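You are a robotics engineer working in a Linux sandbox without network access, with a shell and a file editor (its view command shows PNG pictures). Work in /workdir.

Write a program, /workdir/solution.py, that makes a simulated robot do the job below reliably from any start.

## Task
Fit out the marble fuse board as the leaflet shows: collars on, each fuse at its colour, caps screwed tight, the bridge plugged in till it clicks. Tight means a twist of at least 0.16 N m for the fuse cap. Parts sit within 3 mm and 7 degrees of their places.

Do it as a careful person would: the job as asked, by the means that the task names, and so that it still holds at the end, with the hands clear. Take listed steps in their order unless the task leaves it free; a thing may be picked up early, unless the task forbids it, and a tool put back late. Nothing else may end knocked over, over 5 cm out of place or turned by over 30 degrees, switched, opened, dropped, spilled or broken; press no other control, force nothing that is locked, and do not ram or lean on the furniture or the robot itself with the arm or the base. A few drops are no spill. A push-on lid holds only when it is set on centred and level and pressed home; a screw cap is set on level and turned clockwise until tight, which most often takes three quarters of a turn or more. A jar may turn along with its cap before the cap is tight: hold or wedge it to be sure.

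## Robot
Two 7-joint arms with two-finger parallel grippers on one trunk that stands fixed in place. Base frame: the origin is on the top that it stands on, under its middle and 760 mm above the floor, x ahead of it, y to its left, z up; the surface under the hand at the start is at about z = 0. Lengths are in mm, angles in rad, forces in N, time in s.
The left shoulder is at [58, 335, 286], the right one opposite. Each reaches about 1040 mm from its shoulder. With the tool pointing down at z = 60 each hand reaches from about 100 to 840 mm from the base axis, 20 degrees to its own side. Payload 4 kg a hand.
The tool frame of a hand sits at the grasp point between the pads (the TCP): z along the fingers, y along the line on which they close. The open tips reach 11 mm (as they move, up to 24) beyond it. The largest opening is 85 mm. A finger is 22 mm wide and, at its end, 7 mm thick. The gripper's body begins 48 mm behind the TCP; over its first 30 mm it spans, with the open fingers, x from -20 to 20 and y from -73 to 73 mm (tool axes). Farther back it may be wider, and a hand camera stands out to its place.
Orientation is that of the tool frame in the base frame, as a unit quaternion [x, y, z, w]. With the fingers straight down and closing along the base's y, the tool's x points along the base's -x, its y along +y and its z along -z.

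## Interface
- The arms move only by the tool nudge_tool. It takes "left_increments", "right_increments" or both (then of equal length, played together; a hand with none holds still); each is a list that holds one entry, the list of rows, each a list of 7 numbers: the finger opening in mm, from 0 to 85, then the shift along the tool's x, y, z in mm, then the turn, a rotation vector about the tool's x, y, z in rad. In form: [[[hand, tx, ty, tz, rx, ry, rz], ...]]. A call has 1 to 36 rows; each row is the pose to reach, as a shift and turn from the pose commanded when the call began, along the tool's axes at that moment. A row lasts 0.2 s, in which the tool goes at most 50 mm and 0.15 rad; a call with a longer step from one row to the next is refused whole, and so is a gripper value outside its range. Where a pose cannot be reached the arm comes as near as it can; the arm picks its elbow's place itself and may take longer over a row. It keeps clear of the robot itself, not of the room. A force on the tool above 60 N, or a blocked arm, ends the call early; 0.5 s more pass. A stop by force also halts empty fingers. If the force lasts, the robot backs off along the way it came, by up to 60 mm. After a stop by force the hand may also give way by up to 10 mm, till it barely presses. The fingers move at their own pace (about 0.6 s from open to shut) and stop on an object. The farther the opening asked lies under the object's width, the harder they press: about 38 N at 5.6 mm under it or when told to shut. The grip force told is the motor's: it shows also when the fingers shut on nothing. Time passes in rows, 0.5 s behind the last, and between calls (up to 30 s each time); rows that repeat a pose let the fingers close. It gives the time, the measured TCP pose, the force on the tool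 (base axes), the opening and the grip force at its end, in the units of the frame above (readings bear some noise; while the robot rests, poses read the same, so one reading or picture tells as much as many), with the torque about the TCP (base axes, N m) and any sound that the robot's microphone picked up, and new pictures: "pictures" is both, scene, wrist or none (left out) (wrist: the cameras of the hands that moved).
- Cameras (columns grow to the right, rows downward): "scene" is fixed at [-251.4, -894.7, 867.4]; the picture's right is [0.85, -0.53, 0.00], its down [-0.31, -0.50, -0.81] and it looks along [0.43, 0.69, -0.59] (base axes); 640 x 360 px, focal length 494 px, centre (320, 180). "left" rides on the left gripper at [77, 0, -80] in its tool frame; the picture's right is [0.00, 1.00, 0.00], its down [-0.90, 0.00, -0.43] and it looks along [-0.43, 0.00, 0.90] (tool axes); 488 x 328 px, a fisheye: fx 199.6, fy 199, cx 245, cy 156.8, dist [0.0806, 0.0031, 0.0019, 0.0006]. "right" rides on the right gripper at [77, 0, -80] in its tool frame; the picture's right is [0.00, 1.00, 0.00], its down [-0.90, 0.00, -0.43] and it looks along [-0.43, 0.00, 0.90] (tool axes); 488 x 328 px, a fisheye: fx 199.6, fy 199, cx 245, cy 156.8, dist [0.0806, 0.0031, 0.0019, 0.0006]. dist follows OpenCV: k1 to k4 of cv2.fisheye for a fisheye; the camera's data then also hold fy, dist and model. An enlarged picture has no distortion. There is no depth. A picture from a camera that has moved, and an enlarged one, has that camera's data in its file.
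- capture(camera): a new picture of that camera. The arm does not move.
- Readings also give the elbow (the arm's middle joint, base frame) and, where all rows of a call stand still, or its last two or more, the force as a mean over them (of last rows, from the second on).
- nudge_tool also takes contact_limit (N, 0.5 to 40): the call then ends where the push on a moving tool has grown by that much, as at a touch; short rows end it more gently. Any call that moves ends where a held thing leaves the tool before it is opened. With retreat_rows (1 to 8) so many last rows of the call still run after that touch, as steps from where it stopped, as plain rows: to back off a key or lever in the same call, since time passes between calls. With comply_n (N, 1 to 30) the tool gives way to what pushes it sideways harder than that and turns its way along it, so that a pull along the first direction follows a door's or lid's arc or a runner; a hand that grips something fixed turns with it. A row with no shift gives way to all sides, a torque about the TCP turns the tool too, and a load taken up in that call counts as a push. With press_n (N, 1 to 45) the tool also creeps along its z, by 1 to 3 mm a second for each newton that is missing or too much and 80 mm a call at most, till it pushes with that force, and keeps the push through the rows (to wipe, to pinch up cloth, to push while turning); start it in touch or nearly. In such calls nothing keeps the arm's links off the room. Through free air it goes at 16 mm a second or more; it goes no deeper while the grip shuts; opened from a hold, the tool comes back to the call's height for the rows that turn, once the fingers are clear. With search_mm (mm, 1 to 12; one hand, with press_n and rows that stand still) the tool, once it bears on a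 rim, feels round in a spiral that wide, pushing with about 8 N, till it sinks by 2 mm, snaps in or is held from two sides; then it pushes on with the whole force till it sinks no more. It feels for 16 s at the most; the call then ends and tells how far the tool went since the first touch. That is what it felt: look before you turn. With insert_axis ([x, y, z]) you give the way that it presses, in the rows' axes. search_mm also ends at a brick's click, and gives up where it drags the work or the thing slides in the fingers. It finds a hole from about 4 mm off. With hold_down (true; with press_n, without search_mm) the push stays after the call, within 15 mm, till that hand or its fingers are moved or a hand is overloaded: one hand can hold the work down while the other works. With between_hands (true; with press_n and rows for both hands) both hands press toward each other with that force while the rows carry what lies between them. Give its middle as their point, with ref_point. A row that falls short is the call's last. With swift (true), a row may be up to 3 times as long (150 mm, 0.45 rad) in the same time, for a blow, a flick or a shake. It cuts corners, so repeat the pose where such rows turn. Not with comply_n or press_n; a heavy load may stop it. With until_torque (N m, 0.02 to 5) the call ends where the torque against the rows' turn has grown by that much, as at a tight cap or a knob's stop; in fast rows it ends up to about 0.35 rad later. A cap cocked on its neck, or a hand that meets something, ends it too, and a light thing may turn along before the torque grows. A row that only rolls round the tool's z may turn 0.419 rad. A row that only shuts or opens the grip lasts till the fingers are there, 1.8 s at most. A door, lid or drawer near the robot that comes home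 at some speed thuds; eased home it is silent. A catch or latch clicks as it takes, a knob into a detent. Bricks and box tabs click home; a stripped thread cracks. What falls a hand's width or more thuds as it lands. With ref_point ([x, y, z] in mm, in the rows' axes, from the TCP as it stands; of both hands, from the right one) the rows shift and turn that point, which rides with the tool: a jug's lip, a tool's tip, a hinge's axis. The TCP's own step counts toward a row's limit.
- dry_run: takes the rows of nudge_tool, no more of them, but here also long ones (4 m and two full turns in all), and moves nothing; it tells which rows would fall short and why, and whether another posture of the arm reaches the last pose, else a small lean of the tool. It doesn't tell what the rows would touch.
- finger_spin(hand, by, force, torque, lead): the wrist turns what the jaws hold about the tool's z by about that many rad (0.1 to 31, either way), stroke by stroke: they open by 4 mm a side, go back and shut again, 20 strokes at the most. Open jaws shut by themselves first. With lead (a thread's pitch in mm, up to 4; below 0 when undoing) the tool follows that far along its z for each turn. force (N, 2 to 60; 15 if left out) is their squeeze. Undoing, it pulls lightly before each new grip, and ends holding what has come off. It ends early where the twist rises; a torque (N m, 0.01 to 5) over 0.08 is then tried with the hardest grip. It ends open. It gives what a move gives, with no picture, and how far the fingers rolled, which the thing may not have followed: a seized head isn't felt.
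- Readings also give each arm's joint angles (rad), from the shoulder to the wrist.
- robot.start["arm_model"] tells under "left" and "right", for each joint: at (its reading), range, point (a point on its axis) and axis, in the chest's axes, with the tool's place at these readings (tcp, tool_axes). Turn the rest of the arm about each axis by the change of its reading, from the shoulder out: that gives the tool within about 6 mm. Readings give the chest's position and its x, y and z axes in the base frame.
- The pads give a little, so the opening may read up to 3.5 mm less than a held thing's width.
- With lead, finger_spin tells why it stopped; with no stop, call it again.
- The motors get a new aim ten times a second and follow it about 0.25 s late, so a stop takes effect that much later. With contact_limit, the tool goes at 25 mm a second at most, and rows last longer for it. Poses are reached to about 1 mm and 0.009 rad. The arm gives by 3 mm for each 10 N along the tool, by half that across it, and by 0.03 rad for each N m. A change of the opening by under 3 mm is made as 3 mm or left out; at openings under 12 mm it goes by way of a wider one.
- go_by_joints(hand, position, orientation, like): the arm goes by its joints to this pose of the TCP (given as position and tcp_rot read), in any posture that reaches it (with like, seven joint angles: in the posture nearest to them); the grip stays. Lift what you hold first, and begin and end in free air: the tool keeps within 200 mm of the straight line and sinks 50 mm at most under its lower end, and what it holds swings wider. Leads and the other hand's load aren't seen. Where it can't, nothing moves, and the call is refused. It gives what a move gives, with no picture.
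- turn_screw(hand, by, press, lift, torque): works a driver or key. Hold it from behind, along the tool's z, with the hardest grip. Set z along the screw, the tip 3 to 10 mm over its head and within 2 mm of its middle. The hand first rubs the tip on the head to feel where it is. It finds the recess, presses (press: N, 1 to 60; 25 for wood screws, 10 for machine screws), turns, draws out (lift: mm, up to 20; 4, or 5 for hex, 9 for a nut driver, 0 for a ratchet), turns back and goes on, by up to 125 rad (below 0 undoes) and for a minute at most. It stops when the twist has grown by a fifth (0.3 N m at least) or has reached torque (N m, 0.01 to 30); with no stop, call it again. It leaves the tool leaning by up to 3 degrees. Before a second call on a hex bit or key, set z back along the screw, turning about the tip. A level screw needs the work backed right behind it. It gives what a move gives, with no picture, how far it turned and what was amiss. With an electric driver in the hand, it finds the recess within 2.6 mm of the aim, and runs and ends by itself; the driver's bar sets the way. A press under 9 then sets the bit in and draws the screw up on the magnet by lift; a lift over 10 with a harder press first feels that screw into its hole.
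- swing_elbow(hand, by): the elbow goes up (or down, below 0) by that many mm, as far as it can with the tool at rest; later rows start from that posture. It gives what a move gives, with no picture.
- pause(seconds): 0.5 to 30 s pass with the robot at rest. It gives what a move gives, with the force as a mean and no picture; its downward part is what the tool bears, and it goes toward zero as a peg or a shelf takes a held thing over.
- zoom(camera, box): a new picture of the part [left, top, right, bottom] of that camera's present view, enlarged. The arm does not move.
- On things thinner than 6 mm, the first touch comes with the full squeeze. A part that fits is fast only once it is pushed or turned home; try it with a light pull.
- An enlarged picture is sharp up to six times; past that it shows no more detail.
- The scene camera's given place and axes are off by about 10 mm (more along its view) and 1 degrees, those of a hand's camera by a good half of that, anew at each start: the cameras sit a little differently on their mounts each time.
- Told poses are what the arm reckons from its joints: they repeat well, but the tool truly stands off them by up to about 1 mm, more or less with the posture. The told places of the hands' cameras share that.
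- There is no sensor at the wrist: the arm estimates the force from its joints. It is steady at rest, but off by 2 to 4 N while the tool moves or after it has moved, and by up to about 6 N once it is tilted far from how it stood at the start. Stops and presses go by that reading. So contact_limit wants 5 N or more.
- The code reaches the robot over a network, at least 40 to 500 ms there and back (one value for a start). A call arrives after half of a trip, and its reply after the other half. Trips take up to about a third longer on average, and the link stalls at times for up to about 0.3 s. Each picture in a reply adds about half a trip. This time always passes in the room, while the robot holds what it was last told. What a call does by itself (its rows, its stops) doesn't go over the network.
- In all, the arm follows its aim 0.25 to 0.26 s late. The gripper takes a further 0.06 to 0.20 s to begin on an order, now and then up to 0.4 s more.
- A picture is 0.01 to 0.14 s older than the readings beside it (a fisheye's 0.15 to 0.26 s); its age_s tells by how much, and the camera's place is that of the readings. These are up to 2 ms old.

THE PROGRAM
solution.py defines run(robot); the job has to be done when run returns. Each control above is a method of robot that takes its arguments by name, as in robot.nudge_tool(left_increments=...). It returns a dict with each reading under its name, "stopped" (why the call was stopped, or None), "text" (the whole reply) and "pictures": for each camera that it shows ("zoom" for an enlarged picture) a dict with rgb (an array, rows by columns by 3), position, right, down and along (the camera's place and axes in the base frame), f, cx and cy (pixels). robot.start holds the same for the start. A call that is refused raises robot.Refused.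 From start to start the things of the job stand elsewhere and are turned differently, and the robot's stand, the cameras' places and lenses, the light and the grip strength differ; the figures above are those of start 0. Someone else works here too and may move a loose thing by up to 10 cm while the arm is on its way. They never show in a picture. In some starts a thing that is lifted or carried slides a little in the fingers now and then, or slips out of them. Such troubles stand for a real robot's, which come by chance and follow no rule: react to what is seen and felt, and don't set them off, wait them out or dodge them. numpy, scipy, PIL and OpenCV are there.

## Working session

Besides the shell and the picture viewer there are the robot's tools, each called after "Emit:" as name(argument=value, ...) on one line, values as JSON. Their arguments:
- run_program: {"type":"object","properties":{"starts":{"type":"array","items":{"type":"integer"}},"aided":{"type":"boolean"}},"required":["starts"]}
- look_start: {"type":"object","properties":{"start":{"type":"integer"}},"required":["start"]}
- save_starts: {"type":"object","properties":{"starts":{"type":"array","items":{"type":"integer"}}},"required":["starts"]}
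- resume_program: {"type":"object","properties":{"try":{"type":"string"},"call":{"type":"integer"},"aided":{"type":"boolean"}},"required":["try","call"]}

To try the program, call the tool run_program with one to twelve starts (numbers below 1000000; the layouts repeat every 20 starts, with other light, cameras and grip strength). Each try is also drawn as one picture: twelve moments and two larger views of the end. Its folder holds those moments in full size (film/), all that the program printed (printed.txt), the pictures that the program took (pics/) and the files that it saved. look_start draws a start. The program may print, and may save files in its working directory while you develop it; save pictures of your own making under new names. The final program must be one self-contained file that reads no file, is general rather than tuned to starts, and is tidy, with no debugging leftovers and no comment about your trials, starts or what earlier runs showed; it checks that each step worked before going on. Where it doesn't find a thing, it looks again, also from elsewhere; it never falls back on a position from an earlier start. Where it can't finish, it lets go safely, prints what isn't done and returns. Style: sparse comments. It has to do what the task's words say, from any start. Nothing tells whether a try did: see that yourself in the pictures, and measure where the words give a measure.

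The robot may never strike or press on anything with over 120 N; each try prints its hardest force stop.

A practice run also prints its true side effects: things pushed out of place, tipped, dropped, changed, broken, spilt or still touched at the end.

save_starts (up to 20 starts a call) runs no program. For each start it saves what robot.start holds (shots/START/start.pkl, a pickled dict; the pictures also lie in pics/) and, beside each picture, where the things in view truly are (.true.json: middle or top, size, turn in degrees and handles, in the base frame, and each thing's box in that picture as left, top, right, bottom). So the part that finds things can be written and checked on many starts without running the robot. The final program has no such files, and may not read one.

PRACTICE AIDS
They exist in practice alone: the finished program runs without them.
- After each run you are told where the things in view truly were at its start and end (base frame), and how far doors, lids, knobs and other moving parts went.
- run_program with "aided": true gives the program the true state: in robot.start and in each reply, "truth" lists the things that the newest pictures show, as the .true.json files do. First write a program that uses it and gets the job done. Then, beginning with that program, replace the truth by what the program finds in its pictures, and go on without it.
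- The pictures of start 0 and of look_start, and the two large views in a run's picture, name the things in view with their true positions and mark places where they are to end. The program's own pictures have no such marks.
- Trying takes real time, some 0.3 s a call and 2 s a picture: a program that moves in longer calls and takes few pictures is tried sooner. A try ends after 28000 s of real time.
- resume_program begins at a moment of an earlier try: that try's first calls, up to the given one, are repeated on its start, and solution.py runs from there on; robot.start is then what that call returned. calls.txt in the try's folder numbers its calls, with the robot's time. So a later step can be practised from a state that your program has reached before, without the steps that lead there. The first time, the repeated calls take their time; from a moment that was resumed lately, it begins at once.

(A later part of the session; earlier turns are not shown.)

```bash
                best = (Stance(giver, parts[k] @ inv(hold), give_q[k, give[k].argmin()], cost[k]),
                        Stance(taker, parts[k] @ grip.pose, take_q[k, take[k].argmin()], cost[k]), grip)
        return best

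    def turning(self, pose, hand):
        """A stance with the tool upright in the pose, of a hand that can roll all the way round there."""
        poses, found = pose @ spins('cap'), []
        for other in HANDS:
            cost = np.sort(self.rate(other, poses, (48,))[0][:, 0])[:14].mean()
            found.append((cost + 0.7 * (other != hand), other))
        return self.best(min(found)[1], poses, openings=(48,))
E
cat > src/g_job.py <<'E'


# ---------------------------------------------------------------- the job

@dataclasses.dataclass(eq=False)
class Slot:
    """A part's place on the board, with the heights of its foot: clear above it, when set down and when home."""
    name: str
    kind: str
    place: tuple
    clear: float
    rest: float
    home: float

    def seat(self, height):
        return shift(*self.place, height)


SLOTS = [*[Slot(f'collar on the {colour} socket', 'collar', at, 66, 36, 36) for colour, at in SOCKETS.items()],
         *[Slot(f'{colour} fuse', f'{colour} fuse', at, 63, 28, 28) for colour, at in SOCKETS.items()],
         *[Slot(f'cap on the {colour} socket', 'cap', at, 85, 59, 48) for colour, at in SOCKETS.items()],
         Slot('bridge', 'bridge', PLUG, 47, 24, 24)]
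HELD = {**MODELS, 'collar': Solid(tube(DARK, (0, 18), 24.8, bore=18.4))}
PITCH = 3.66
TWIST = 0.32
ATTEMPTS = 8
OUTLOOKS = {hand: np.array([305.0, 280 * SIDE[hand], 0]) for hand in HANDS}
EVERY_YAW = np.arange(24) * np.pi / 12


def canonical(kind, pose):
    """The same part at the same place: a collar with its upper face up, a round part with its y axis level."""
    if kind == 'collar' and pose[2, 2] < 0:
        pose = pose @ shift(z=18) @ turn(X * np.pi)
    if kind != 'bridge' and abs(pose[2, 2]) < 0.998:
        pose = pose @ turn(Z * np.arctan2(pose[2, 1], pose[2, 0]))
    return pose


class Job:
    def __init__(self, robot):
        self.rig = Rig(robot)
        self.scene = Scene([(ARM_BASE, shift(*at)) for at in [(0, 0), *[arm.shoulder[:2] for arm in self.rig.arms.values()]]])
        self.planner = Planner(self.rig, self.scene)
        self.done, self.false, self.changed = [], [], None

    def run(self):
        try:
            if self.persist('finding the board', self.begin):
                all(self.persist(slot.name, functools.partial(self.fill, slot)) for slot in SLOTS)
        finally:
            self.end()

    def persist(self, name, step):
        for attempt in range(ATTEMPTS):
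            try:
                if attempt:
                    self.withdraw()
                step()
                return True
            except Trouble as trouble:
                print(f'{name}: {trouble}')
                if self.rig.load:
                    self.rig.load.failures += 1
        return False

    def fill(self, slot):
        if slot not in self.scene.fitted:
            if self.rig.load and self.rig.load.failures > 2:
                self.put_down()
            if not self.rig.load:
                self.fetch(slot)
            if not from_top(self.rig.load.hold):
                self.pass_over(slot)
            self.insert(slot)
        if slot.kind == 'cap':
            self.screw(slot)
        self.done.append(slot)

    def end(self):
        for step in (self.withdraw, self.put_down, self.withdraw, *[functools.partial(self.park, hand) for hand in HANDS]):
            try:
                step()
            except Trouble as trouble:
                print(f'clearing the hands: {trouble}')
        left = [slot.name for slot in SLOTS if slot not in self.done]
        print('Not done: ' + ', '.join(left) if left else 'The fuse board is fitted out.')

    # ------------------------------------------------------------ getting about

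    @property
    def level(self):
        """The height at which a hand and its load pass over everything that belongs to the job."""
        return 26 + max([60.0] + [apply(pose, solid.edges[:, :3])[:, 2].max() for solid, pose in self.scene.things()])

    def park(self, hand):
        home = self.planner.homes[hand]
        if not self.rig.is_at(hand, home.pose, 20):
            self.rig.travel(self.level, home)

    def go(self, stance):
        """Takes a hand to its stance, or above it, with the other hand out of the way."""
        if not np.isfinite(stance.cost):
            raise Trouble('no posture of the arm leaves enough room')
        self.park(OTHER[stance.hand])
        self.rig.travel(self.level, stance)

    def withdraw(self):
        """Lets go of what is not a load, and lifts both hands."""
        rig = self.rig
        for hand in HANDS:
            if not rig.holds(hand) and rig.opening[hand] < rig.width(hand) - 1 and rig.width(hand) > 7:
                rig.fingers(hand, rig.width(hand) + 10)
        if norm(rig.pose('left')[:3, 3] - rig.pose('right')[:3, 3]) < 120:
            hand = OTHER[rig.load.hand] if rig.load else 'left'
            rig.line(hand, rig.pose(hand) @ shift(z=-80))
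        for hand in HANDS:
            rig.rise(hand, self.level)

    # ------------------------------------------------------------ looking

    def begin(self):
        rig, planner = self.rig, self.planner
        stances = [planner.overlook(hand, OUTLOOKS[hand], 405, np.arange(-0.6, 0.7, 0.15)) for hand in HANDS]
        rig.travel(self.level, *stances)
        views = [rig.look(hand, OUTLOOKS[hand], 250) for hand in HANDS]
        self.find_board([rig.look(hand, (320, 0, 0), 210) for hand in HANDS])
        near = [rig.look(hand, OUTLOOKS[hand] + (x, y, 0), 125) for hand in HANDS for x, y in ()]
        for hand in reversed(HANDS):
            self.calibrate(hand)
        for view in views + near:
            self.take_stock(view)

    def find_board(self, views=()):
        """Finds the board in the views, or else from one place after another above the table."""
        scene, hand = self.scene, self.rig.load.hand if self.rig.load else None
        board = find_board(views, scene.robot)
        for spot in ((300, 0), (300, 150), (300, -150), (380, 0), (220, 0)):
            if board is not None:
                break
            looker = hand or HANDS[spot[1] < 0]
            self.go(self.planner.overlook(looker, spot, 380, EVERY_YAW))
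            board = find_board([self.look(looker, (*spot, 0), 220)], scene.robot)
        if board is None:
            raise Trouble('the board is not to be seen')
        scene.board = board

    def calibrate(self, hand):
        """Fits the camera's place on the tool to views of the board from two heights and two sides."""
        rig, scene, camera = self.rig, self.scene, self.rig.cameras[hand]
        middle = scene.board[:3, 3]
        self.go(self.planner.best(hand, [shift(*middle[:2], 215) @ downward(yaw) for yaw in EVERY_YAW]))
        views = [rig.look(hand, middle, 150)]
        back, ahead = rig.roll_room(hand)
        rig.roll(hand, 2.3 if ahead > -back else -2.3)
        views.append(rig.look(hand, middle, 150))
        rig.line(hand, shift(z=-85) @ rig.pose(hand), step=35.0)
        views.append(rig.look(hand, middle, 140))
        board, support = scene.board, 0.0
        for reach in (18, 5):
            shown = [(view, *view.surface(BOARD, board, scene.robot, 40)) for view in views]
            camera.white = np.median(np.concatenate([v.colours(pixels[stuff == WHITE]) for v, pixels, stuff, _ in shown]), 0)
            board, support = fit(BOARD, board, views, scene.robot, (6, 6, 0.3, 0.002, 0.002, 0.05), reach=reach,
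                                 mount_doubt=(6, 6, 10, 0.012, 0.012, 0.012))
        if support < 0.45:
            camera.mount = camera.told
            raise Trouble('the board does not look as it should')
        scene.board = levelled(board)

    def look(self, hand, point, half):
        view, load = self.rig.look(hand, point, half), self.rig.load
        if load:
            view.hands.append((HELD[load.kind], self.rig.pose(load.hand) @ load.hold))
        return view

    def follow_board(self, view, others=()):
        """The board's pose as the view shows it, or None if it is no longer about where it was."""
        scene = self.scene
        others = [*scene.things(board=False), *others]
        for reach in (4, 15):
            pose, support = fit(BOARD, scene.board, [view], others, (reach, reach, 0.8, 0.004, 0.004, reach / 130), reach=reach)
            if support > 0.42 and view.likeness(BOARD, pose, others, 40) > 0.5:
                scene.board = levelled(pose)
                return pose
        return None

    def board_in(self, view, others=()):
        pose = self.follow_board(view, others)
        if pose is None:
            self.withdraw()
            self.find_board()
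            raise Trouble('the board was not where it had been')
        return pose

    def wanted(self, kind):
        taken = sum(slot.kind == kind for slot in self.scene.fitted) + bool(self.rig.load and self.rig.load.kind == kind)
        return sum(slot.kind == kind for slot in SLOTS) - taken

    def take_stock(self, view, kinds=MODELS):
        """Brings the plates and the loose parts up to date, as far as the view shows them."""
        scene = self.scene
        for support, (solid, pose) in find_plates(view, [(BOARD, scene.board), *scene.robot]):
            if support > 0.3:
                scene.plates = [p for p in scene.plates if norm((p[1] - pose)[:3, 3]) > 140] + [(solid, pose)]
        search = Search(view, scene)
        found = [search.settle(part.kind, part.pose) for part in search.parts([kind for kind in kinds if self.wanted(kind)])]
        found = [part for part in found if all(norm(part.middle - place) > 15 for place in self.false)]
        kept = [part for part in scene.loose if part.kind not in kinds or not search.covers(part)]
        scene.loose = []
        for part in sorted(found + kept, key=lambda part: -part.score):
            if sum(p.kind == part.kind for p in scene.loose) < self.wanted(part.kind) and \
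                    all(norm(part.middle - p.middle) > 24 for p in scene.loose):
                scene.loose.append(part)

    def survey(self, spot, kind, closely):
        """Looks down on the spot from high up and, if the kind does not show, at the places around it one by one."""
        hand = HANDS[int(spot[1] < 0)]
        spot = np.clip([*spot[:2], 0], (200, -430, 0), (380, 430, 0))
        yaws = EVERY_YAW[6:19] if closely > 1 else np.arange(-0.9, 1, 0.15)
        self.go(self.planner.overlook(hand, spot, 405, yaws))
        if abs(spot[1] - self.scene.board[1, 3]) < 330 and self.follow_board(self.look(hand, self.scene.board[:3, 3], 170)) is None:
            self.find_board()
            self.go(self.planner.overlook(hand, spot, 405, yaws))
        self.take_stock(self.look(hand, spot, 250))
        for x, y in itertools.product((0, -150, 150), repeat=2) if closely else ():
            if self.candidates(kind):
                return
            self.take_stock(self.look(hand, spot + (x, y, 0), 120), [kind])

    def candidates(self, kind):
        return sorted((part for part in self.scene.loose if part.kind == kind), key=lambda part: -part.score)

    def examine(self, hand, part):
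        """Looks at a loose part from where the hand is; the part as it now shows, or None."""
        scene = self.scene
        view = self.look(hand, part.middle, 70)
        search = Search(view, scene, [(p.solid, p.pose) for p in scene.loose if norm(p.middle - part.middle) > 60])
        seen = [search.settle(p.kind, p.pose) for p in [part, *search.parts([part.kind], part.middle, 30)[:2]]]
        seen.append(search.refit(part))
        seen = [p for p in seen if p.score > 0.4 and norm(p.middle - part.middle) < 26]
        scene.loose.remove(part)
        if not seen:
            return None
        scene.loose.append(max(seen, key=lambda p: p.score))
        return scene.loose[-1]

    # ------------------------------------------------------------ taking a part

    def choose(self, slot):
        """A loose part for the slot, with the stance and the grip to take it in."""
        spots = [OUTLOOKS['left'], OUTLOOKS['right'], np.array([300.0, 0, 0])]
        if slot.kind in ('cap', 'bridge'):
            spots[:2] = spots[1::-1]
        rounds = [(spot, closely) for closely in range(3) for spot in spots]
        if self.changed is not None:
            spot, self.changed = self.changed, None
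            self.survey(spot, slot.kind, 1)
        for spot, closely in [(None, 0), *rounds]:
            if spot is not None:
                self.survey(spot, slot.kind, closely)
            plans = []
            for part in self.candidates(slot.kind):
                part.pose = canonical(part.kind, part.pose)
                plan = self.planner.taking(part, self.scene.board @ slot.seat(slot.rest))
                plans += [(part, *plan)] if plan else []
                if plan and plan[0].cost < 2.5:
                    break
            if plans:
                return min(plans, key=lambda plan: plan[1].cost)
        raise Trouble('no such part is to be found within reach')

    def fetch(self, slot):
        rig = self.rig
        part, stance, grip = self.choose(slot)
        for _ in range(4):
            rig.opening[stance.hand] = grip.opening
            self.go(stance)
            hand, before = stance.hand, part
            self.changed = before.middle
            part = self.examine(hand, before)
            if part is None:
                if before.score < 0.5:
                    self.false.append(before.middle)
                raise Trouble('the part is not where it was')
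            part.pose = canonical(part.kind, part.pose)
            plan = self.planner.taking(part, self.scene.board @ slot.seat(slot.rest))
            if plan is None:
                raise Trouble('there is no room to take the part')
            stance, grip = plan
            far, angle = apart(shift(z=rig.pose(hand)[2, 3] - stance.pose[2, 3]) @ stance.pose, rig.pose(hand))
            if stance.hand == hand and far < 45 and angle < 0.9:
                break
        try:
            self.take(part, stance, grip)
        except Trouble:
            self.planner.shunned.append((stance.hand, stance.pose))
            raise
        self.changed = None

    def take(self, part, stance, grip):
        rig, hand = self.rig, stance.hand
        rig.opening[hand] = grip.opening
        above = shift(z=rig.pose(hand)[2, 3] - stance.pose[2, 3]) @ stance.pose
        if not rig.is_at(hand, above, 12):
            self.go(stance)
        if abs(rig.width(hand) - grip.opening) > 3.5:
            rig.fingers(hand, grip.opening)
        if not rig.reaches(hand, stance.pose):
            raise Trouble('the arm cannot get down to the part')
        top = max(apply(p.pose, p.solid.edges[:, :3])[:, 2].max() for p in self.scene.loose if norm(p.middle - part.middle) < 60)
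        rise = top + 8 - rig.lowest(hand, stance.pose)
        rig.line(hand, *[shift(z=z) @ stance.pose for z in (max(rise, rig.pose(hand)[2, 3] - stance.pose[2, 3] - 10), rise)])
        rig.feel(hand, stance.pose)
        if not rig.is_at(hand, stance.pose, 3.5):
            raise Trouble('the fingers touched something on the way down')
        width = rig.fingers(hand, 0)
        if abs(width - grip.width) > 4.5:
            rig.fingers(hand, grip.opening)
            raise Trouble('the fingers did not close on the part')
        hold = inv(rig.pose(hand)) @ stance.pose @ inv(grip.pose)
        rig.load = Load(hand, part.kind, hold, width, stance.pose @ inv(grip.pose))
        self.scene.loose.remove(part)
        self.scene.plates = list(self.scene.plates)
        if rig.feel(hand, shift(z=12) @ rig.pose(hand), force=16.0):
            rig.load = None
            raise Trouble('the part does not come free')

    def see_load(self, views):
        """Fits the held part's pose in the fingers, where it may have slid or turned."""
        load, tool = self.rig.load, self.rig.pose(self.rig.load.hand)
        solid, given = HELD[load.kind], tool @ load.hold
        bare = [copy.copy(view) for view in views]
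        for view in bare:
            view.hands = view.hands[:len(HANDS)]

        def attempt(slide, twist, doubt, trust):
            start = shift(z=-slide) @ nudged(tool @ shift(z=15), np.r_[0, 0, 0, Y * twist]) @ given
            pose, support = fit(solid, start, bare, [], (doubt, 1, doubt, 0.012, doubt / 90, 0.01), axes=tool, reach=2 + doubt)
            return trust * np.sqrt(support * np.mean([view.likeness(solid, pose, []) for view in bare])), pose

        tries = [attempt(0, 0, 2, 1.0), attempt(0, 0, 5, 0.93), attempt(6, 0, 4, 0.9)]
        if max(score for score, _ in tries) < 0.55:
            tries += [attempt(slide, twist, 6, 0.85) for slide in (0, 7, 14) for twist in (-0.5, -0.25, 0, 0.25, 0.5)]
        score, pose = max(tries, key=lambda t: t[0])
        if score < 0.4:
            load.failures += 1
            raise Trouble('the part does not lie in the fingers as it should')
        load.hold = inv(tool) @ pose

    def pass_over(self, slot):
        """Passes a part that was not taken from its top to the other hand, which takes it so."""
        rig, load = self.rig, self.rig.load
        giver, taker = load.hand, OTHER[load.hand]
        plan = self.planner.meeting(giver, load.kind, load.hold, load.width, self.scene.board @ slot.seat(slot.rest), rig.joints(giver))
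        if plan is None:
            load.failures += 2
            raise Trouble('the other hand cannot take the part over')
        giving, taking, grip = plan
        try:
            self.go(giving)
            rig.opening[taker] = grip.opening
            arm, back = rig.arms[taker], taking.pose @ shift(z=-85)
            q = arm.solve(back[None], np.array([arm.swivel(taking.q)]), taking.q[None])[0][0]
            rig.travel(self.level, Stance(taker, back, q, taking.cost))
            middle = apply(rig.pose(giver) @ load.hold, MODELS[load.kind].middle)
            self.see_load([self.look(hand, middle, 50) for hand in HANDS])
            goal = rig.pose(giver) @ load.hold @ grip.pose
            if not rig.reaches(taker, goal):
                raise Trouble('the hands cannot meet')
            rig.line(taker, goal @ shift(z=-70), goal @ shift(z=-32))
            rig.feel(taker, goal)
            if not rig.is_at(taker, goal, 4):
                raise Trouble('the taking hand touched something')
            width = rig.fingers(taker, 0)
            if abs(width - grip.width) > 4.5:
                raise Trouble('the taking hand did not close on the part')
        except Trouble:
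            self.planner.shunned += [(giver, giving.pose), (taker, taking.pose)]
            raise
        upright = shift(*load.origin[:2, 3], self.scene.ground(load.origin[None, :3, 3])[0])
        rig.load = Load(taker, load.kind, inv(rig.pose(taker)) @ goal @ inv(grip.pose), width, upright)
        rig.fingers(giver, load.width + 12)
        rig.line(giver, rig.pose(giver) @ shift(z=-75))
        self.park(giver)

    def put_down(self):
        """Sets a held part back where it was taken, or else on the nearest bare place."""
        rig, load = self.rig, self.rig.load
        if not load:
            return
        solid, things = MODELS[load.kind], self.scene.things()
        for far, angle in [(0, 0), *itertools.product((50, 90, 130), np.arange(8) * np.pi / 4)]:
            seat = shift(far * np.cos(angle), far * np.sin(angle)) @ load.origin
            points = apply(seat, solid.edges[:, :3])
            lift = self.scene.ground(points).max() - points[:, 2].min() if far else 0
            if far and clearance((points + Z * (lift + 8))[None], things)[0] < 7:
                continue
            stance = self.planner.setting(load.hand, load.kind, load.hold, load.width, shift(z=lift + 3) @ seat)
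            if np.isfinite(stance.cost) and stance.pose[2, 2] < -0.7:
                self.go(stance)
                break
        pose = rig.pose(load.hand)
        rig.feel(load.hand, shift(z=-rig.lowest(load.hand, pose) - 2) @ pose)
        self.release()
        self.changed = pose[:3, 3]
        self.withdraw()

    def release(self):
        load, self.rig.load = self.rig.load, None
        self.rig.fingers(load.hand, self.rig.width(load.hand) + 10)

    # ------------------------------------------------------------ fitting a part

    def aim(self, slot):
        """Looks at the load and the board together; the tool's pose in which the part rests in its slot."""
        rig, load = self.rig, self.rig.load
        part, seat = rig.pose(load.hand) @ load.hold, self.scene.board @ slot.seat(slot.rest)
        view = self.look(load.hand, (apply(part, MODELS[load.kind].middle) + seat[:3, 3]) / 2, 85)
        self.see_load([view])
        view.hands[-1] = HELD[load.kind], rig.pose(load.hand) @ load.hold
        place = self.board_in(view) @ slot.seat(slot.rest)
        part = rig.pose(load.hand) @ load.hold
        if load.kind == 'bridge':
            seats = shift(*place[:3, 3]) @ turn(rotvec(self.scene.board)) @ spins(load.kind)
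            return seats[apart(part, seats)[1].argmin()] @ inv(load.hold)
        tilt = np.cross(part[:3, 2], Z)
        return shift(*place[:3, 3]) @ turn(unit(tilt) * np.arcsin(norm(tilt))) @ shift(*-part[:3, 3]) @ rig.pose(load.hand)

    def insert(self, slot):
        rig, load, hand = self.rig, self.rig.load, self.rig.load.hand
        self.changed = self.scene.board[:3, 3]
        for _ in range(3):
            stance = self.planner.setting(hand, load.kind, load.hold, load.width, self.scene.board @ slot.seat(slot.rest))
            self.go(stance)
            goal = self.aim(slot)
            if apart(goal, stance.pose)[1] < 0.12:
                break
        if not rig.reaches(hand, goal):
            self.planner.shunned.append((hand, stance.pose))
            raise Trouble('the arm cannot get down to the board')
        above = shift(z=slot.clear - slot.rest)
        for _ in range(3):
            rig.line(hand, shift(z=max(rig.pose(hand)[2, 3] - goal[2, 3] - 8, above[2, 3])) @ goal, above @ goal)
            goal = self.aim(slot)
            if rig.is_at(hand, above @ goal, 3.5):
                break
        rig.feel(hand, above @ goal, shift(z=-4) @ goal)
        forces = (25, 36) if load.kind == 'bridge' else (10,)
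        for force in forces:
            if rig.pose(hand)[2, 3] - goal[2, 3] > 3.5:
                rig.press(hand, force, search_mm=4 if load.kind == 'bridge' else 5)
        if rig.pose(hand)[2, 3] - goal[2, 3] > 5:
            raise Trouble('the part does not go into its place')
        self.release()
        rig.rise(hand, slot.rest + MODELS[slot.kind].high[2] + 12)
        self.confirm(hand, slot)
        self.changed = None

    def height_in(self, view, slot, heights):
        """The height of the part that stands straight in the slot, or None."""
        scene, solid = self.scene, HELD[slot.kind]
        scene.fitted.pop(slot, None)
        board = self.board_in(view, [(solid, scene.board @ slot.seat(heights[0]))])
        others, found = scene.things(), []
        for height in heights:
            pose, support = fit(solid, board @ slot.seat(height), [view], others, (1.5, 1.5, 3, 0.03, 0.03, 0.02), reach=3.5)
            found.append((np.sqrt(support * view.likeness(solid, pose, others)), inv(board) @ pose))
        score, pose = max(found, key=lambda f: f[0])
        if score < 0.42 or norm(pose[:2, 3] - slot.place) > 3.5 or pose[2, 2] < np.cos(0.12):
            return None
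        return pose[2, 3]

    def confirm(self, hand, slot):
        view = self.look(hand, apply(self.scene.board, np.r_[slot.place, slot.rest + 10]), 80)
        height = self.height_in(view, slot, slot.rest + np.array([0, 7, 14]))
        if height is None or height > slot.rest + 3:
            raise Trouble('the part is not in its place')
        self.scene.fitted[slot] = slot.kind, slot.seat(slot.rest)

    def screw(self, slot):
        """Runs the cap down its thread in long, light strokes, then tightens it by the twist."""
        rig, scene = self.rig, self.scene
        width = GRIPS['cap'][0][0]

        def grasp(height):
            return scene.board @ slot.seat(height + 15 + tip_reach(width)) @ downward(0)

        def cap_height():
            view = self.look(hand, apply(scene.board, np.r_[slot.place, 70]), 80)
            height = self.height_in(view, slot, np.linspace(slot.home, slot.rest, 3))
            if height is None:
                raise Trouble('the cap is not on its socket')
            scene.fitted[slot] = slot.kind, slot.seat(height)
            return height

        busy = min(HANDS, key=lambda hand: norm((rig.pose(hand) - scene.board)[:3, 3]))
        stance = self.planner.turning(grasp(slot.rest), busy)
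        hand = stance.hand
        rig.opening[hand] = width + 11
        self.go(stance)
        height = cap_height()
        goal = shift(*grasp(height)[:3, 3] - stance.pose[:3, 3]) @ stance.pose
        rig.line(hand, shift(z=28) @ goal)
        rig.feel(hand, goal)
        if not rig.is_at(hand, goal, 3.5):
            raise Trouble('the fingers touched something on the way down to the cap')
        left = (min(height, slot.rest) - slot.home) / PITCH * 2 * np.pi - 1.0
        while left > 0.5:
            back, ahead = rig.roll_room(hand)
            if ahead < min(left, 2.0):
                rig.opening[hand] = width + 9
                rig.roll(hand, max(back, ahead - left - 0.2))
            by = min(left, rig.roll_room(hand)[1])
            rig.opening[hand] = width - 3
            if rig.roll(hand, by, by / (2 * np.pi) * PITCH, until_torque=0.6):
                break
            left -= by
        for _ in range(3):
            rig.call('finger_spin', hand=hand, by=8, force=25, torque=TWIST, lead=PITCH)
            rig.opening[hand] = rig.width(hand)
            if 'twist' in (rig.state['stopped'] or ''):
                break
        else:
            raise Trouble('the cap does not come tight')
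        rig.rise(hand, slot.home + 36 + 12)
        if cap_height() > slot.home + 2.5:
            raise Trouble('the cap binds before it is down')


def run(robot):
    Job(robot).run()
E
python3 - <<'E'
p='/workdir/src/a_head.py'; s=open(p).read()
s=s.replace("import dataclasses\n","import copy\nimport dataclasses\n"); open(p,'w').write(s)
p='/workdir/src/c_find.py'; s=open(p).read()
s=s.replace('''    def judge(self, kind, pose, support):''','''    def refit(self, part):
        """Fits a loose part from its last pose, however it rests."""
        pose, support = fit(part.solid, part.pose, [self.view], self.others, (4, 4, 2, 0.06, 0.06, 0.15))
        return Part(part.kind, pose, 0.92 * self.judge(part.kind, pose, support))

    def covers(self, part):
        pixel = self.view.project(part.middle)
        return self.view.shows(pixel, 25) and not self.masked[self.cells(pixel)]

    def judge(self, kind, pose, support):''')
s=s.replace("class Part:\n","class Part:\n"); open(p,'w').write(s)
E
cat > dev/build.sh <<'E'
#!/bin/sh
cd /workdir/src; cat a_head.py b_solid.py b_things.py b_colours.py c_see.py c_find.py d_arm.py e_rig.py f_plan.py g_job.py
E
chmod +x dev/build.sh; dev/build.sh > dev/prog.py; python3 -c "
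import sys; sys.path.insert(0,'dev'); import prog"; wc dev/prog.py; python3 summ.py | grep -E "^==|leaflet|crisper|mill|nutcracker" | head -60 | cut -c1-150; python3 -c "
import json
for t in json.load(open('/workdir/shots/1/pics/000_scene.true.json'))['things']: print(t)" | cut -c1-330
```

```text
 1798 10972 89537 dev/prog.py
== start 0 L [475.4, 263.1, 296.5] [0.0, 1.0, 0.0, 0.0] R [368.0, -78.9, 353.3] [0.0, 1.0, 0.001, 0.001] chest [0.1, -0.1, 285.8] cam [-251.4 -894.7  
    coffee mill crank [600.0, 36.0, 237.0] None None None None
    fuse board leaflet [584.0, -157.0, 133.0] [420.0, 193.0, 265.0] -89.0 0 [0.0, 265.0]
    nutcracker [463.0, 448.0, 29.0] [90.0, 345.0, 58.0] -90.0 0 [0.0, 59.0]
    nutcracker lever [603.0, 448.0, 200.0] None None None None
== start 1 L [443.9, 442.6, 301.8] [0.0, 1.0, 0.0, 0.0] R [374.0, -41.1, 287.8] [0.0, 1.0, 0.0, 0.0] chest [-0.1, -0.1, 285.8] cam [ -94.8 -670.  1130
    coffee mill crank [650.0, 86.0, 237.0] None None None None
    crisper box [475.0, 656.0, 86.0] [200.0, 400.0, 170.0] -90.0 0 [0.0, 173.0]
    nutcracker [513.0, 498.0, 29.0] [90.0, 345.0, 58.0] -90.0 0 [0.0, 59.0]
    nutcracker lever [652.0, 498.0, 200.0] None None None None
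== start 2 L [385.9, 249.4, 334.2] [0.001, 1.0, 0.0, 0.001] R [366.6, -84.7, 340.6] [-0.001, 1.0, 0.0, 0.0] chest [0.0, 0.2, 285.9] cam [ 105.2 -783.6
    coffee mill crank [600.0, 36.0, 237.0] None None None None
    fuse board leaflet [597.0, -159.0, 133.0] [420.0, 193.0, 265.0] -87.0 0 [0.0, 265.0]
    nutcracker lever [603.0, 448.0, 200.0] None None None None
== start 3 L [474.7, 264.8, 283.6] [0.0, 1.0, 0.0, 0.0] R [429.4, -164.8, 340.4] [-0.001, 1.0, -0.001, -0.001] chest [-0.0, -0.2, 286.0] cam [ 236.4 -
    coffee mill crank [650.0, -14.0, 237.0] None None None None
    crisper box [475.0, 556.0, 86.0] [200.0, 400.0, 170.0] -90.0 0 [0.0, 173.0]
    nutcracker [513.0, 398.0, 29.0] [90.0, 345.0, 58.0] -90.0 0 [0.0, 59.0]
    nutcracker lever [652.0, 398.0, 200.0] None None None None
== start 4 L [439.0, 320.9, 267.2] [-0.001, 1.0, -0.001, 0.001] R [456.9, -54.1, 252.2] [0.001, 1.0, 0.0, 0.0] chest [-0.0, -0.1, 285.8] cam [-332.8 -
    coffee mill crank [550.0, 36.0, 237.0] None None None None
    fuse board leaflet [537.0, -290.0, 133.0] [420.0, 193.0, 265.0] -94.0 0 [0.0, 265.0]
    nutcracker [413.0, 448.0, 29.0] [90.0, 345.0, 58.0] -90.0 0 [0.0, 59.0]
    nutcracker lever [552.0, 448.0, 200.0] None None None None
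== start 5 L [483.8, 317.8, 333.8] [-0.001, 1.0, 0.0, 0.001] R [443.7, -120.3, 287.6] [0.003, 1.0, 0.002, -0.001] chest [-0.3, 0.0, 285.8] cam [ -128.
    coffee mill crank [650.0, 36.0, 237.0] None None None None
    fuse board leaflet [638.0, -297.0, 133.0] [420.0, 193.0, 265.0] -83.0 0 [0.0, 265.0]
    nutcracker [513.0, 448.0, 29.0] [90.0, 345.0, 58.0] -90.0 0 [0.0, 59.0]
    nutcracker lever [652.0, 448.0, 200.0] None None None None
== start 6 L [395.7, 234.3, 324.1] [0.0, 1.0, 0.0, 0.0] R [456.3, -56.0, 266.3] [0.001, 1.0, 0.0, 0.0] chest [-0.2, -0.1, 285.8] cam [ -398.5 -1209.  
    coffee mill crank [650.0, 36.0, 237.0] None None None None
    fuse board leaflet [635.0, -319.0, 133.0] [420.0, 193.0, 265.0] -91.0 0 [0.0, 265.0]
    nutcracker lever [653.0, 448.0, 200.0] None None None None
== start 7 L [456.6, 295.0, 261.0] [0.0, 1.0, 0.0, 0.0] R [446.5, -110.0, 276.2] [0.001, 1.0, 0.0, 0.001] chest [0.0, -0.0, 285.8] cam [-457.8 1165.5 
    coffee mill crank [600.0, 36.0, 237.0] None None None None
    fuse board leaflet [581.0, -302.0, 133.0] [420.0, 193.0, 265.0] -93.0 0 [0.0, 265.0]
    nutcracker [463.0, 448.0, 29.0] [90.0, 345.0, 58.0] -90.0 0 [0.0, 59.0]
    nutcracker lever [602.0, 448.0, 200.0] None None None None
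== start 8 L [412.6, 354.0, 317.3] [0.0, 1.0, 0.0, 0.001] R [446.4, -110.7, 278.2] [-0.001, 1.0, 0.001, 0.0] chest [-0.1, 0.1, 285.8] cam [-196.6 -775
    coffee mill crank [600.0, 36.0, 237.0] None None None None
    fuse board leaflet [603.0, -272.0, 133.0] [420.0, 193.0, 265.0] -95.0 0 [0.0, 265.0]
    nutcracker [463.0, 448.0, 29.0] [90.0, 345.0, 58.0] -90.0 0 [0.0, 59.0]
    nutcracker lever [603.0, 448.0, 200.0] None None None None
== start 9 L [456.7, 294.6, 348.7] [0.0, 1.0, 0.0, 0.0] R [365.2, -90.0, 343.6] [0.0, 1.0, 0.0, 0.0] chest [-0.2, 0.1, 286.0] cam [-534.9 -842.8 1397.
    coffee mill crank [650.0, 36.0, 237.0] None None None None
    nutcracker [513.0, 448.0, 29.0] [90.0, 345.0, 58.0] -90.0 0 [0.0, 59.0]
    nutcracker lever [653.0, 448.0, 200.0] None None None None
== start 10 L [427.3, 169.7, 303.2] [0.0, 1.0, 0.0, 0.0] R [433.2, -155.7, 275.7] [0.0, 1.0, -0.001, 0.002] chest [0.0, -0.0, 285.7] cam [ -80.8 -717.
    coffee mill crank [650.0, -14.0, 237.0] None None None None
    fuse board leaflet [635.0, -338.0, 133.0] [420.0, 193.0, 265.0] -93.0 0 [0.0, 265.0]
    nutcracker lever [653.0, 398.0, 200.0] None None None None
== start 11 L [471.5, 270.6, 321.4] [0.0, 1.0, 0.001, 0.0] R [424.6, -176.5, 352.7] [0.0, 1.0, 0.0, 0.0] chest [0.1, 0.2, 285.8] cam [-383.9 1080.7 12
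    coffee mill crank [650.0, -14.0, 237.0] None None None None
    nutcracker [513.0, 398.0, 29.0] [90.0, 345.0, 58.0] -90.0 0 [0.0, 59.0]
    nutcracker lever [652.0, 398.0, 200.0] None None None None
== start 12 L [444.3, 118.9, 323.1] [0.0, 1.0, 0.0, 0.0] R [490.8, -233.4, 297.9] [0.001, 1.0, 0.0, 0.001] chest [0.0, -0.0, 285.8] cam [-249.5  347.4
    coffee mill crank [600.0, -64.0, 237.0] None None None None
    fuse board leaflet [580.0, -345.0, 133.0] [420.0, 193.0, 265.0] -86.0 0 [0.0, 265.0]
    nutcracker lever [603.0, 348.0, 200.0] None None None None
== start 13 L [510.2, 365.0, 294.9] [0.001, 1.0, 0.0, 0.002] R [441.1, -131.7, 336.6] [-0.001, 1.0, 0.0, 0.0] chest [-0.2, 0.0, 285.8] cam [ -74.2 -87
{'name': 'marble fuse board', 'centre': [310.0, 80.0, 30.0], 'size': [214.0, 150.0, 60.0], 'yaw': -90.0, 'tilt': 0, 'foot_top_z': [0.0, 60.0], 'box': [248, 157, 300, 211]}
{'name': 'socket collar', 'centre': [257.0, 451.0, 19.0], 'size': [50.0, 50.0, 18.0], 'yaw': 144.0, 'tilt': 0, 'foot_top_z': [10.0, 28.0], 'box': [207, 116, 223, 130]}
{'name': 'green fuse', 'centre': [350.0, 340.0, 35.0], 'size': [22.0, 22.0, 50.0], 'yaw': -90.0, 'tilt': 0, 'foot_top_z': [10.0, 60.0], 'box': [251, 121, 259, 132]}
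{'name': 'socket collar', 'centre': [275.0, 340.0, 19.0], 'size': [50.0, 50.0, 18.0], 'yaw': -90.0, 'tilt': 0, 'foot_top_z': [10.0, 28.0], 'box': [227, 134, 244, 149]}
{'name': 'red fuse', 'centre': [350.0, 265.0, 35.0], 'size': [22.0, 22.0, 50.0], 'yaw': -90.0, 'tilt': 0, 'foot_top_z': [10.0, 60.0], 'box': [263, 135, 271, 146]}
{'name': 'socket collar', 'centre': [275.0, 265.0, 19.0], 'size': [50.0, 50.0, 18.0], 'yaw': -90.0, 'tilt': 0, 'foot_top_z': [10.0, 28.0], 'box': [239, 148, 255, 163]}
{'name': 'blue fuse', 'centre': [350.0, 415.0, 35.0], 'size': [22.0, 22.0, 50.0], 'yaw': -90.0, 'tilt': 0, 'foot_top_z': [10.0, 60.0], 'box': [240, 108, 248, 118]}
{'name': 'two pin bridge', 'centre': [341.0, -329.0, 9.0], 'size': [40.0, 18.0, 42.0], 'yaw': -53.0, 'tilt': 90, 'foot_top_z': [0.0, 18.0], 'box': [374, 284, 391, 302]}
{'name': 'fuse cap', 'centre': [247.0, -104.0, 28.0], 'size': [38.0, 38.0, 36.0], 'yaw': 131.0, 'tilt': 0, 'foot_top_z': [10.0, 46.0]}
{'name': 'fuse cap', 'centre': [239.0, -175.0, 28.0], 'size': [38.0, 38.0, 36.0], 'yaw': -89.0, 'tilt': 0, 'foot_top_z': [10.0, 46.0], 'box': [319, 257, 324, 271]}
{'name': 'fuse cap', 'centre': [252.0, -349.0, 18.0], 'size': [38.0, 38.0, 36.0], 'yaw': 43.0, 'tilt': 0, 'foot_top_z': [0.0, 36.0], 'box': [353, 306, 369, 324]}
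{'name': 'nutcracker lever', 'centre': [652.0, 498.0, 200.0], 'handles': [[669.0, 498.0, 296.0]], 'moves': 'turns', 'axis': [0.0, 1.0, 0.0], 'pivot': [625.0, 498.0, 45.0], 'now': 100.0, 'shut_open': [0.0, 100.0], 'box': [300, 0, 314, 53]}
{'name': 'coffee mill crank', 'centre': [650.0, 86.0, 237.0], 'handles': [[650.0, 68.0, 260.0]], 'moves': 'turns', 'axis': [0.0, 1.0, 0.0], 'pivot': [650.0, 118.0, 170.0], 'now': 0.0, 'shut_open': [0.0, 360.0], 'box': [372, 77, 399, 106]}
{'name': 'crisper box', 'centre': [475.0, 656.0, 86.0], 'size': [200.0, 400.0, 170.0], 'yaw': -90.0, 'tilt': 0, 'foot_top_z': [0.0, 173.0], 'box': [174, 4, 300, 101]}
{'name': 'nutcracker', 'centre': [513.0, 498.0, 29.0], 'size': [90.0, 345.0, 58.0], 'yaw': -90.0, 'tilt': 0, 'foot_top_z': [0.0, 59.0], 'box': [228, 86, 268, 114]}
{'name': 'cap board', 'centre': [304.0, -178.0, 13.0], 'size': [230.0, 150.0, 26.0], 'yaw': -89.0, 'tilt': 0, 'foot_top_z': [0.0, 26.0], 'box': [319, 214, 386, 305]}
```

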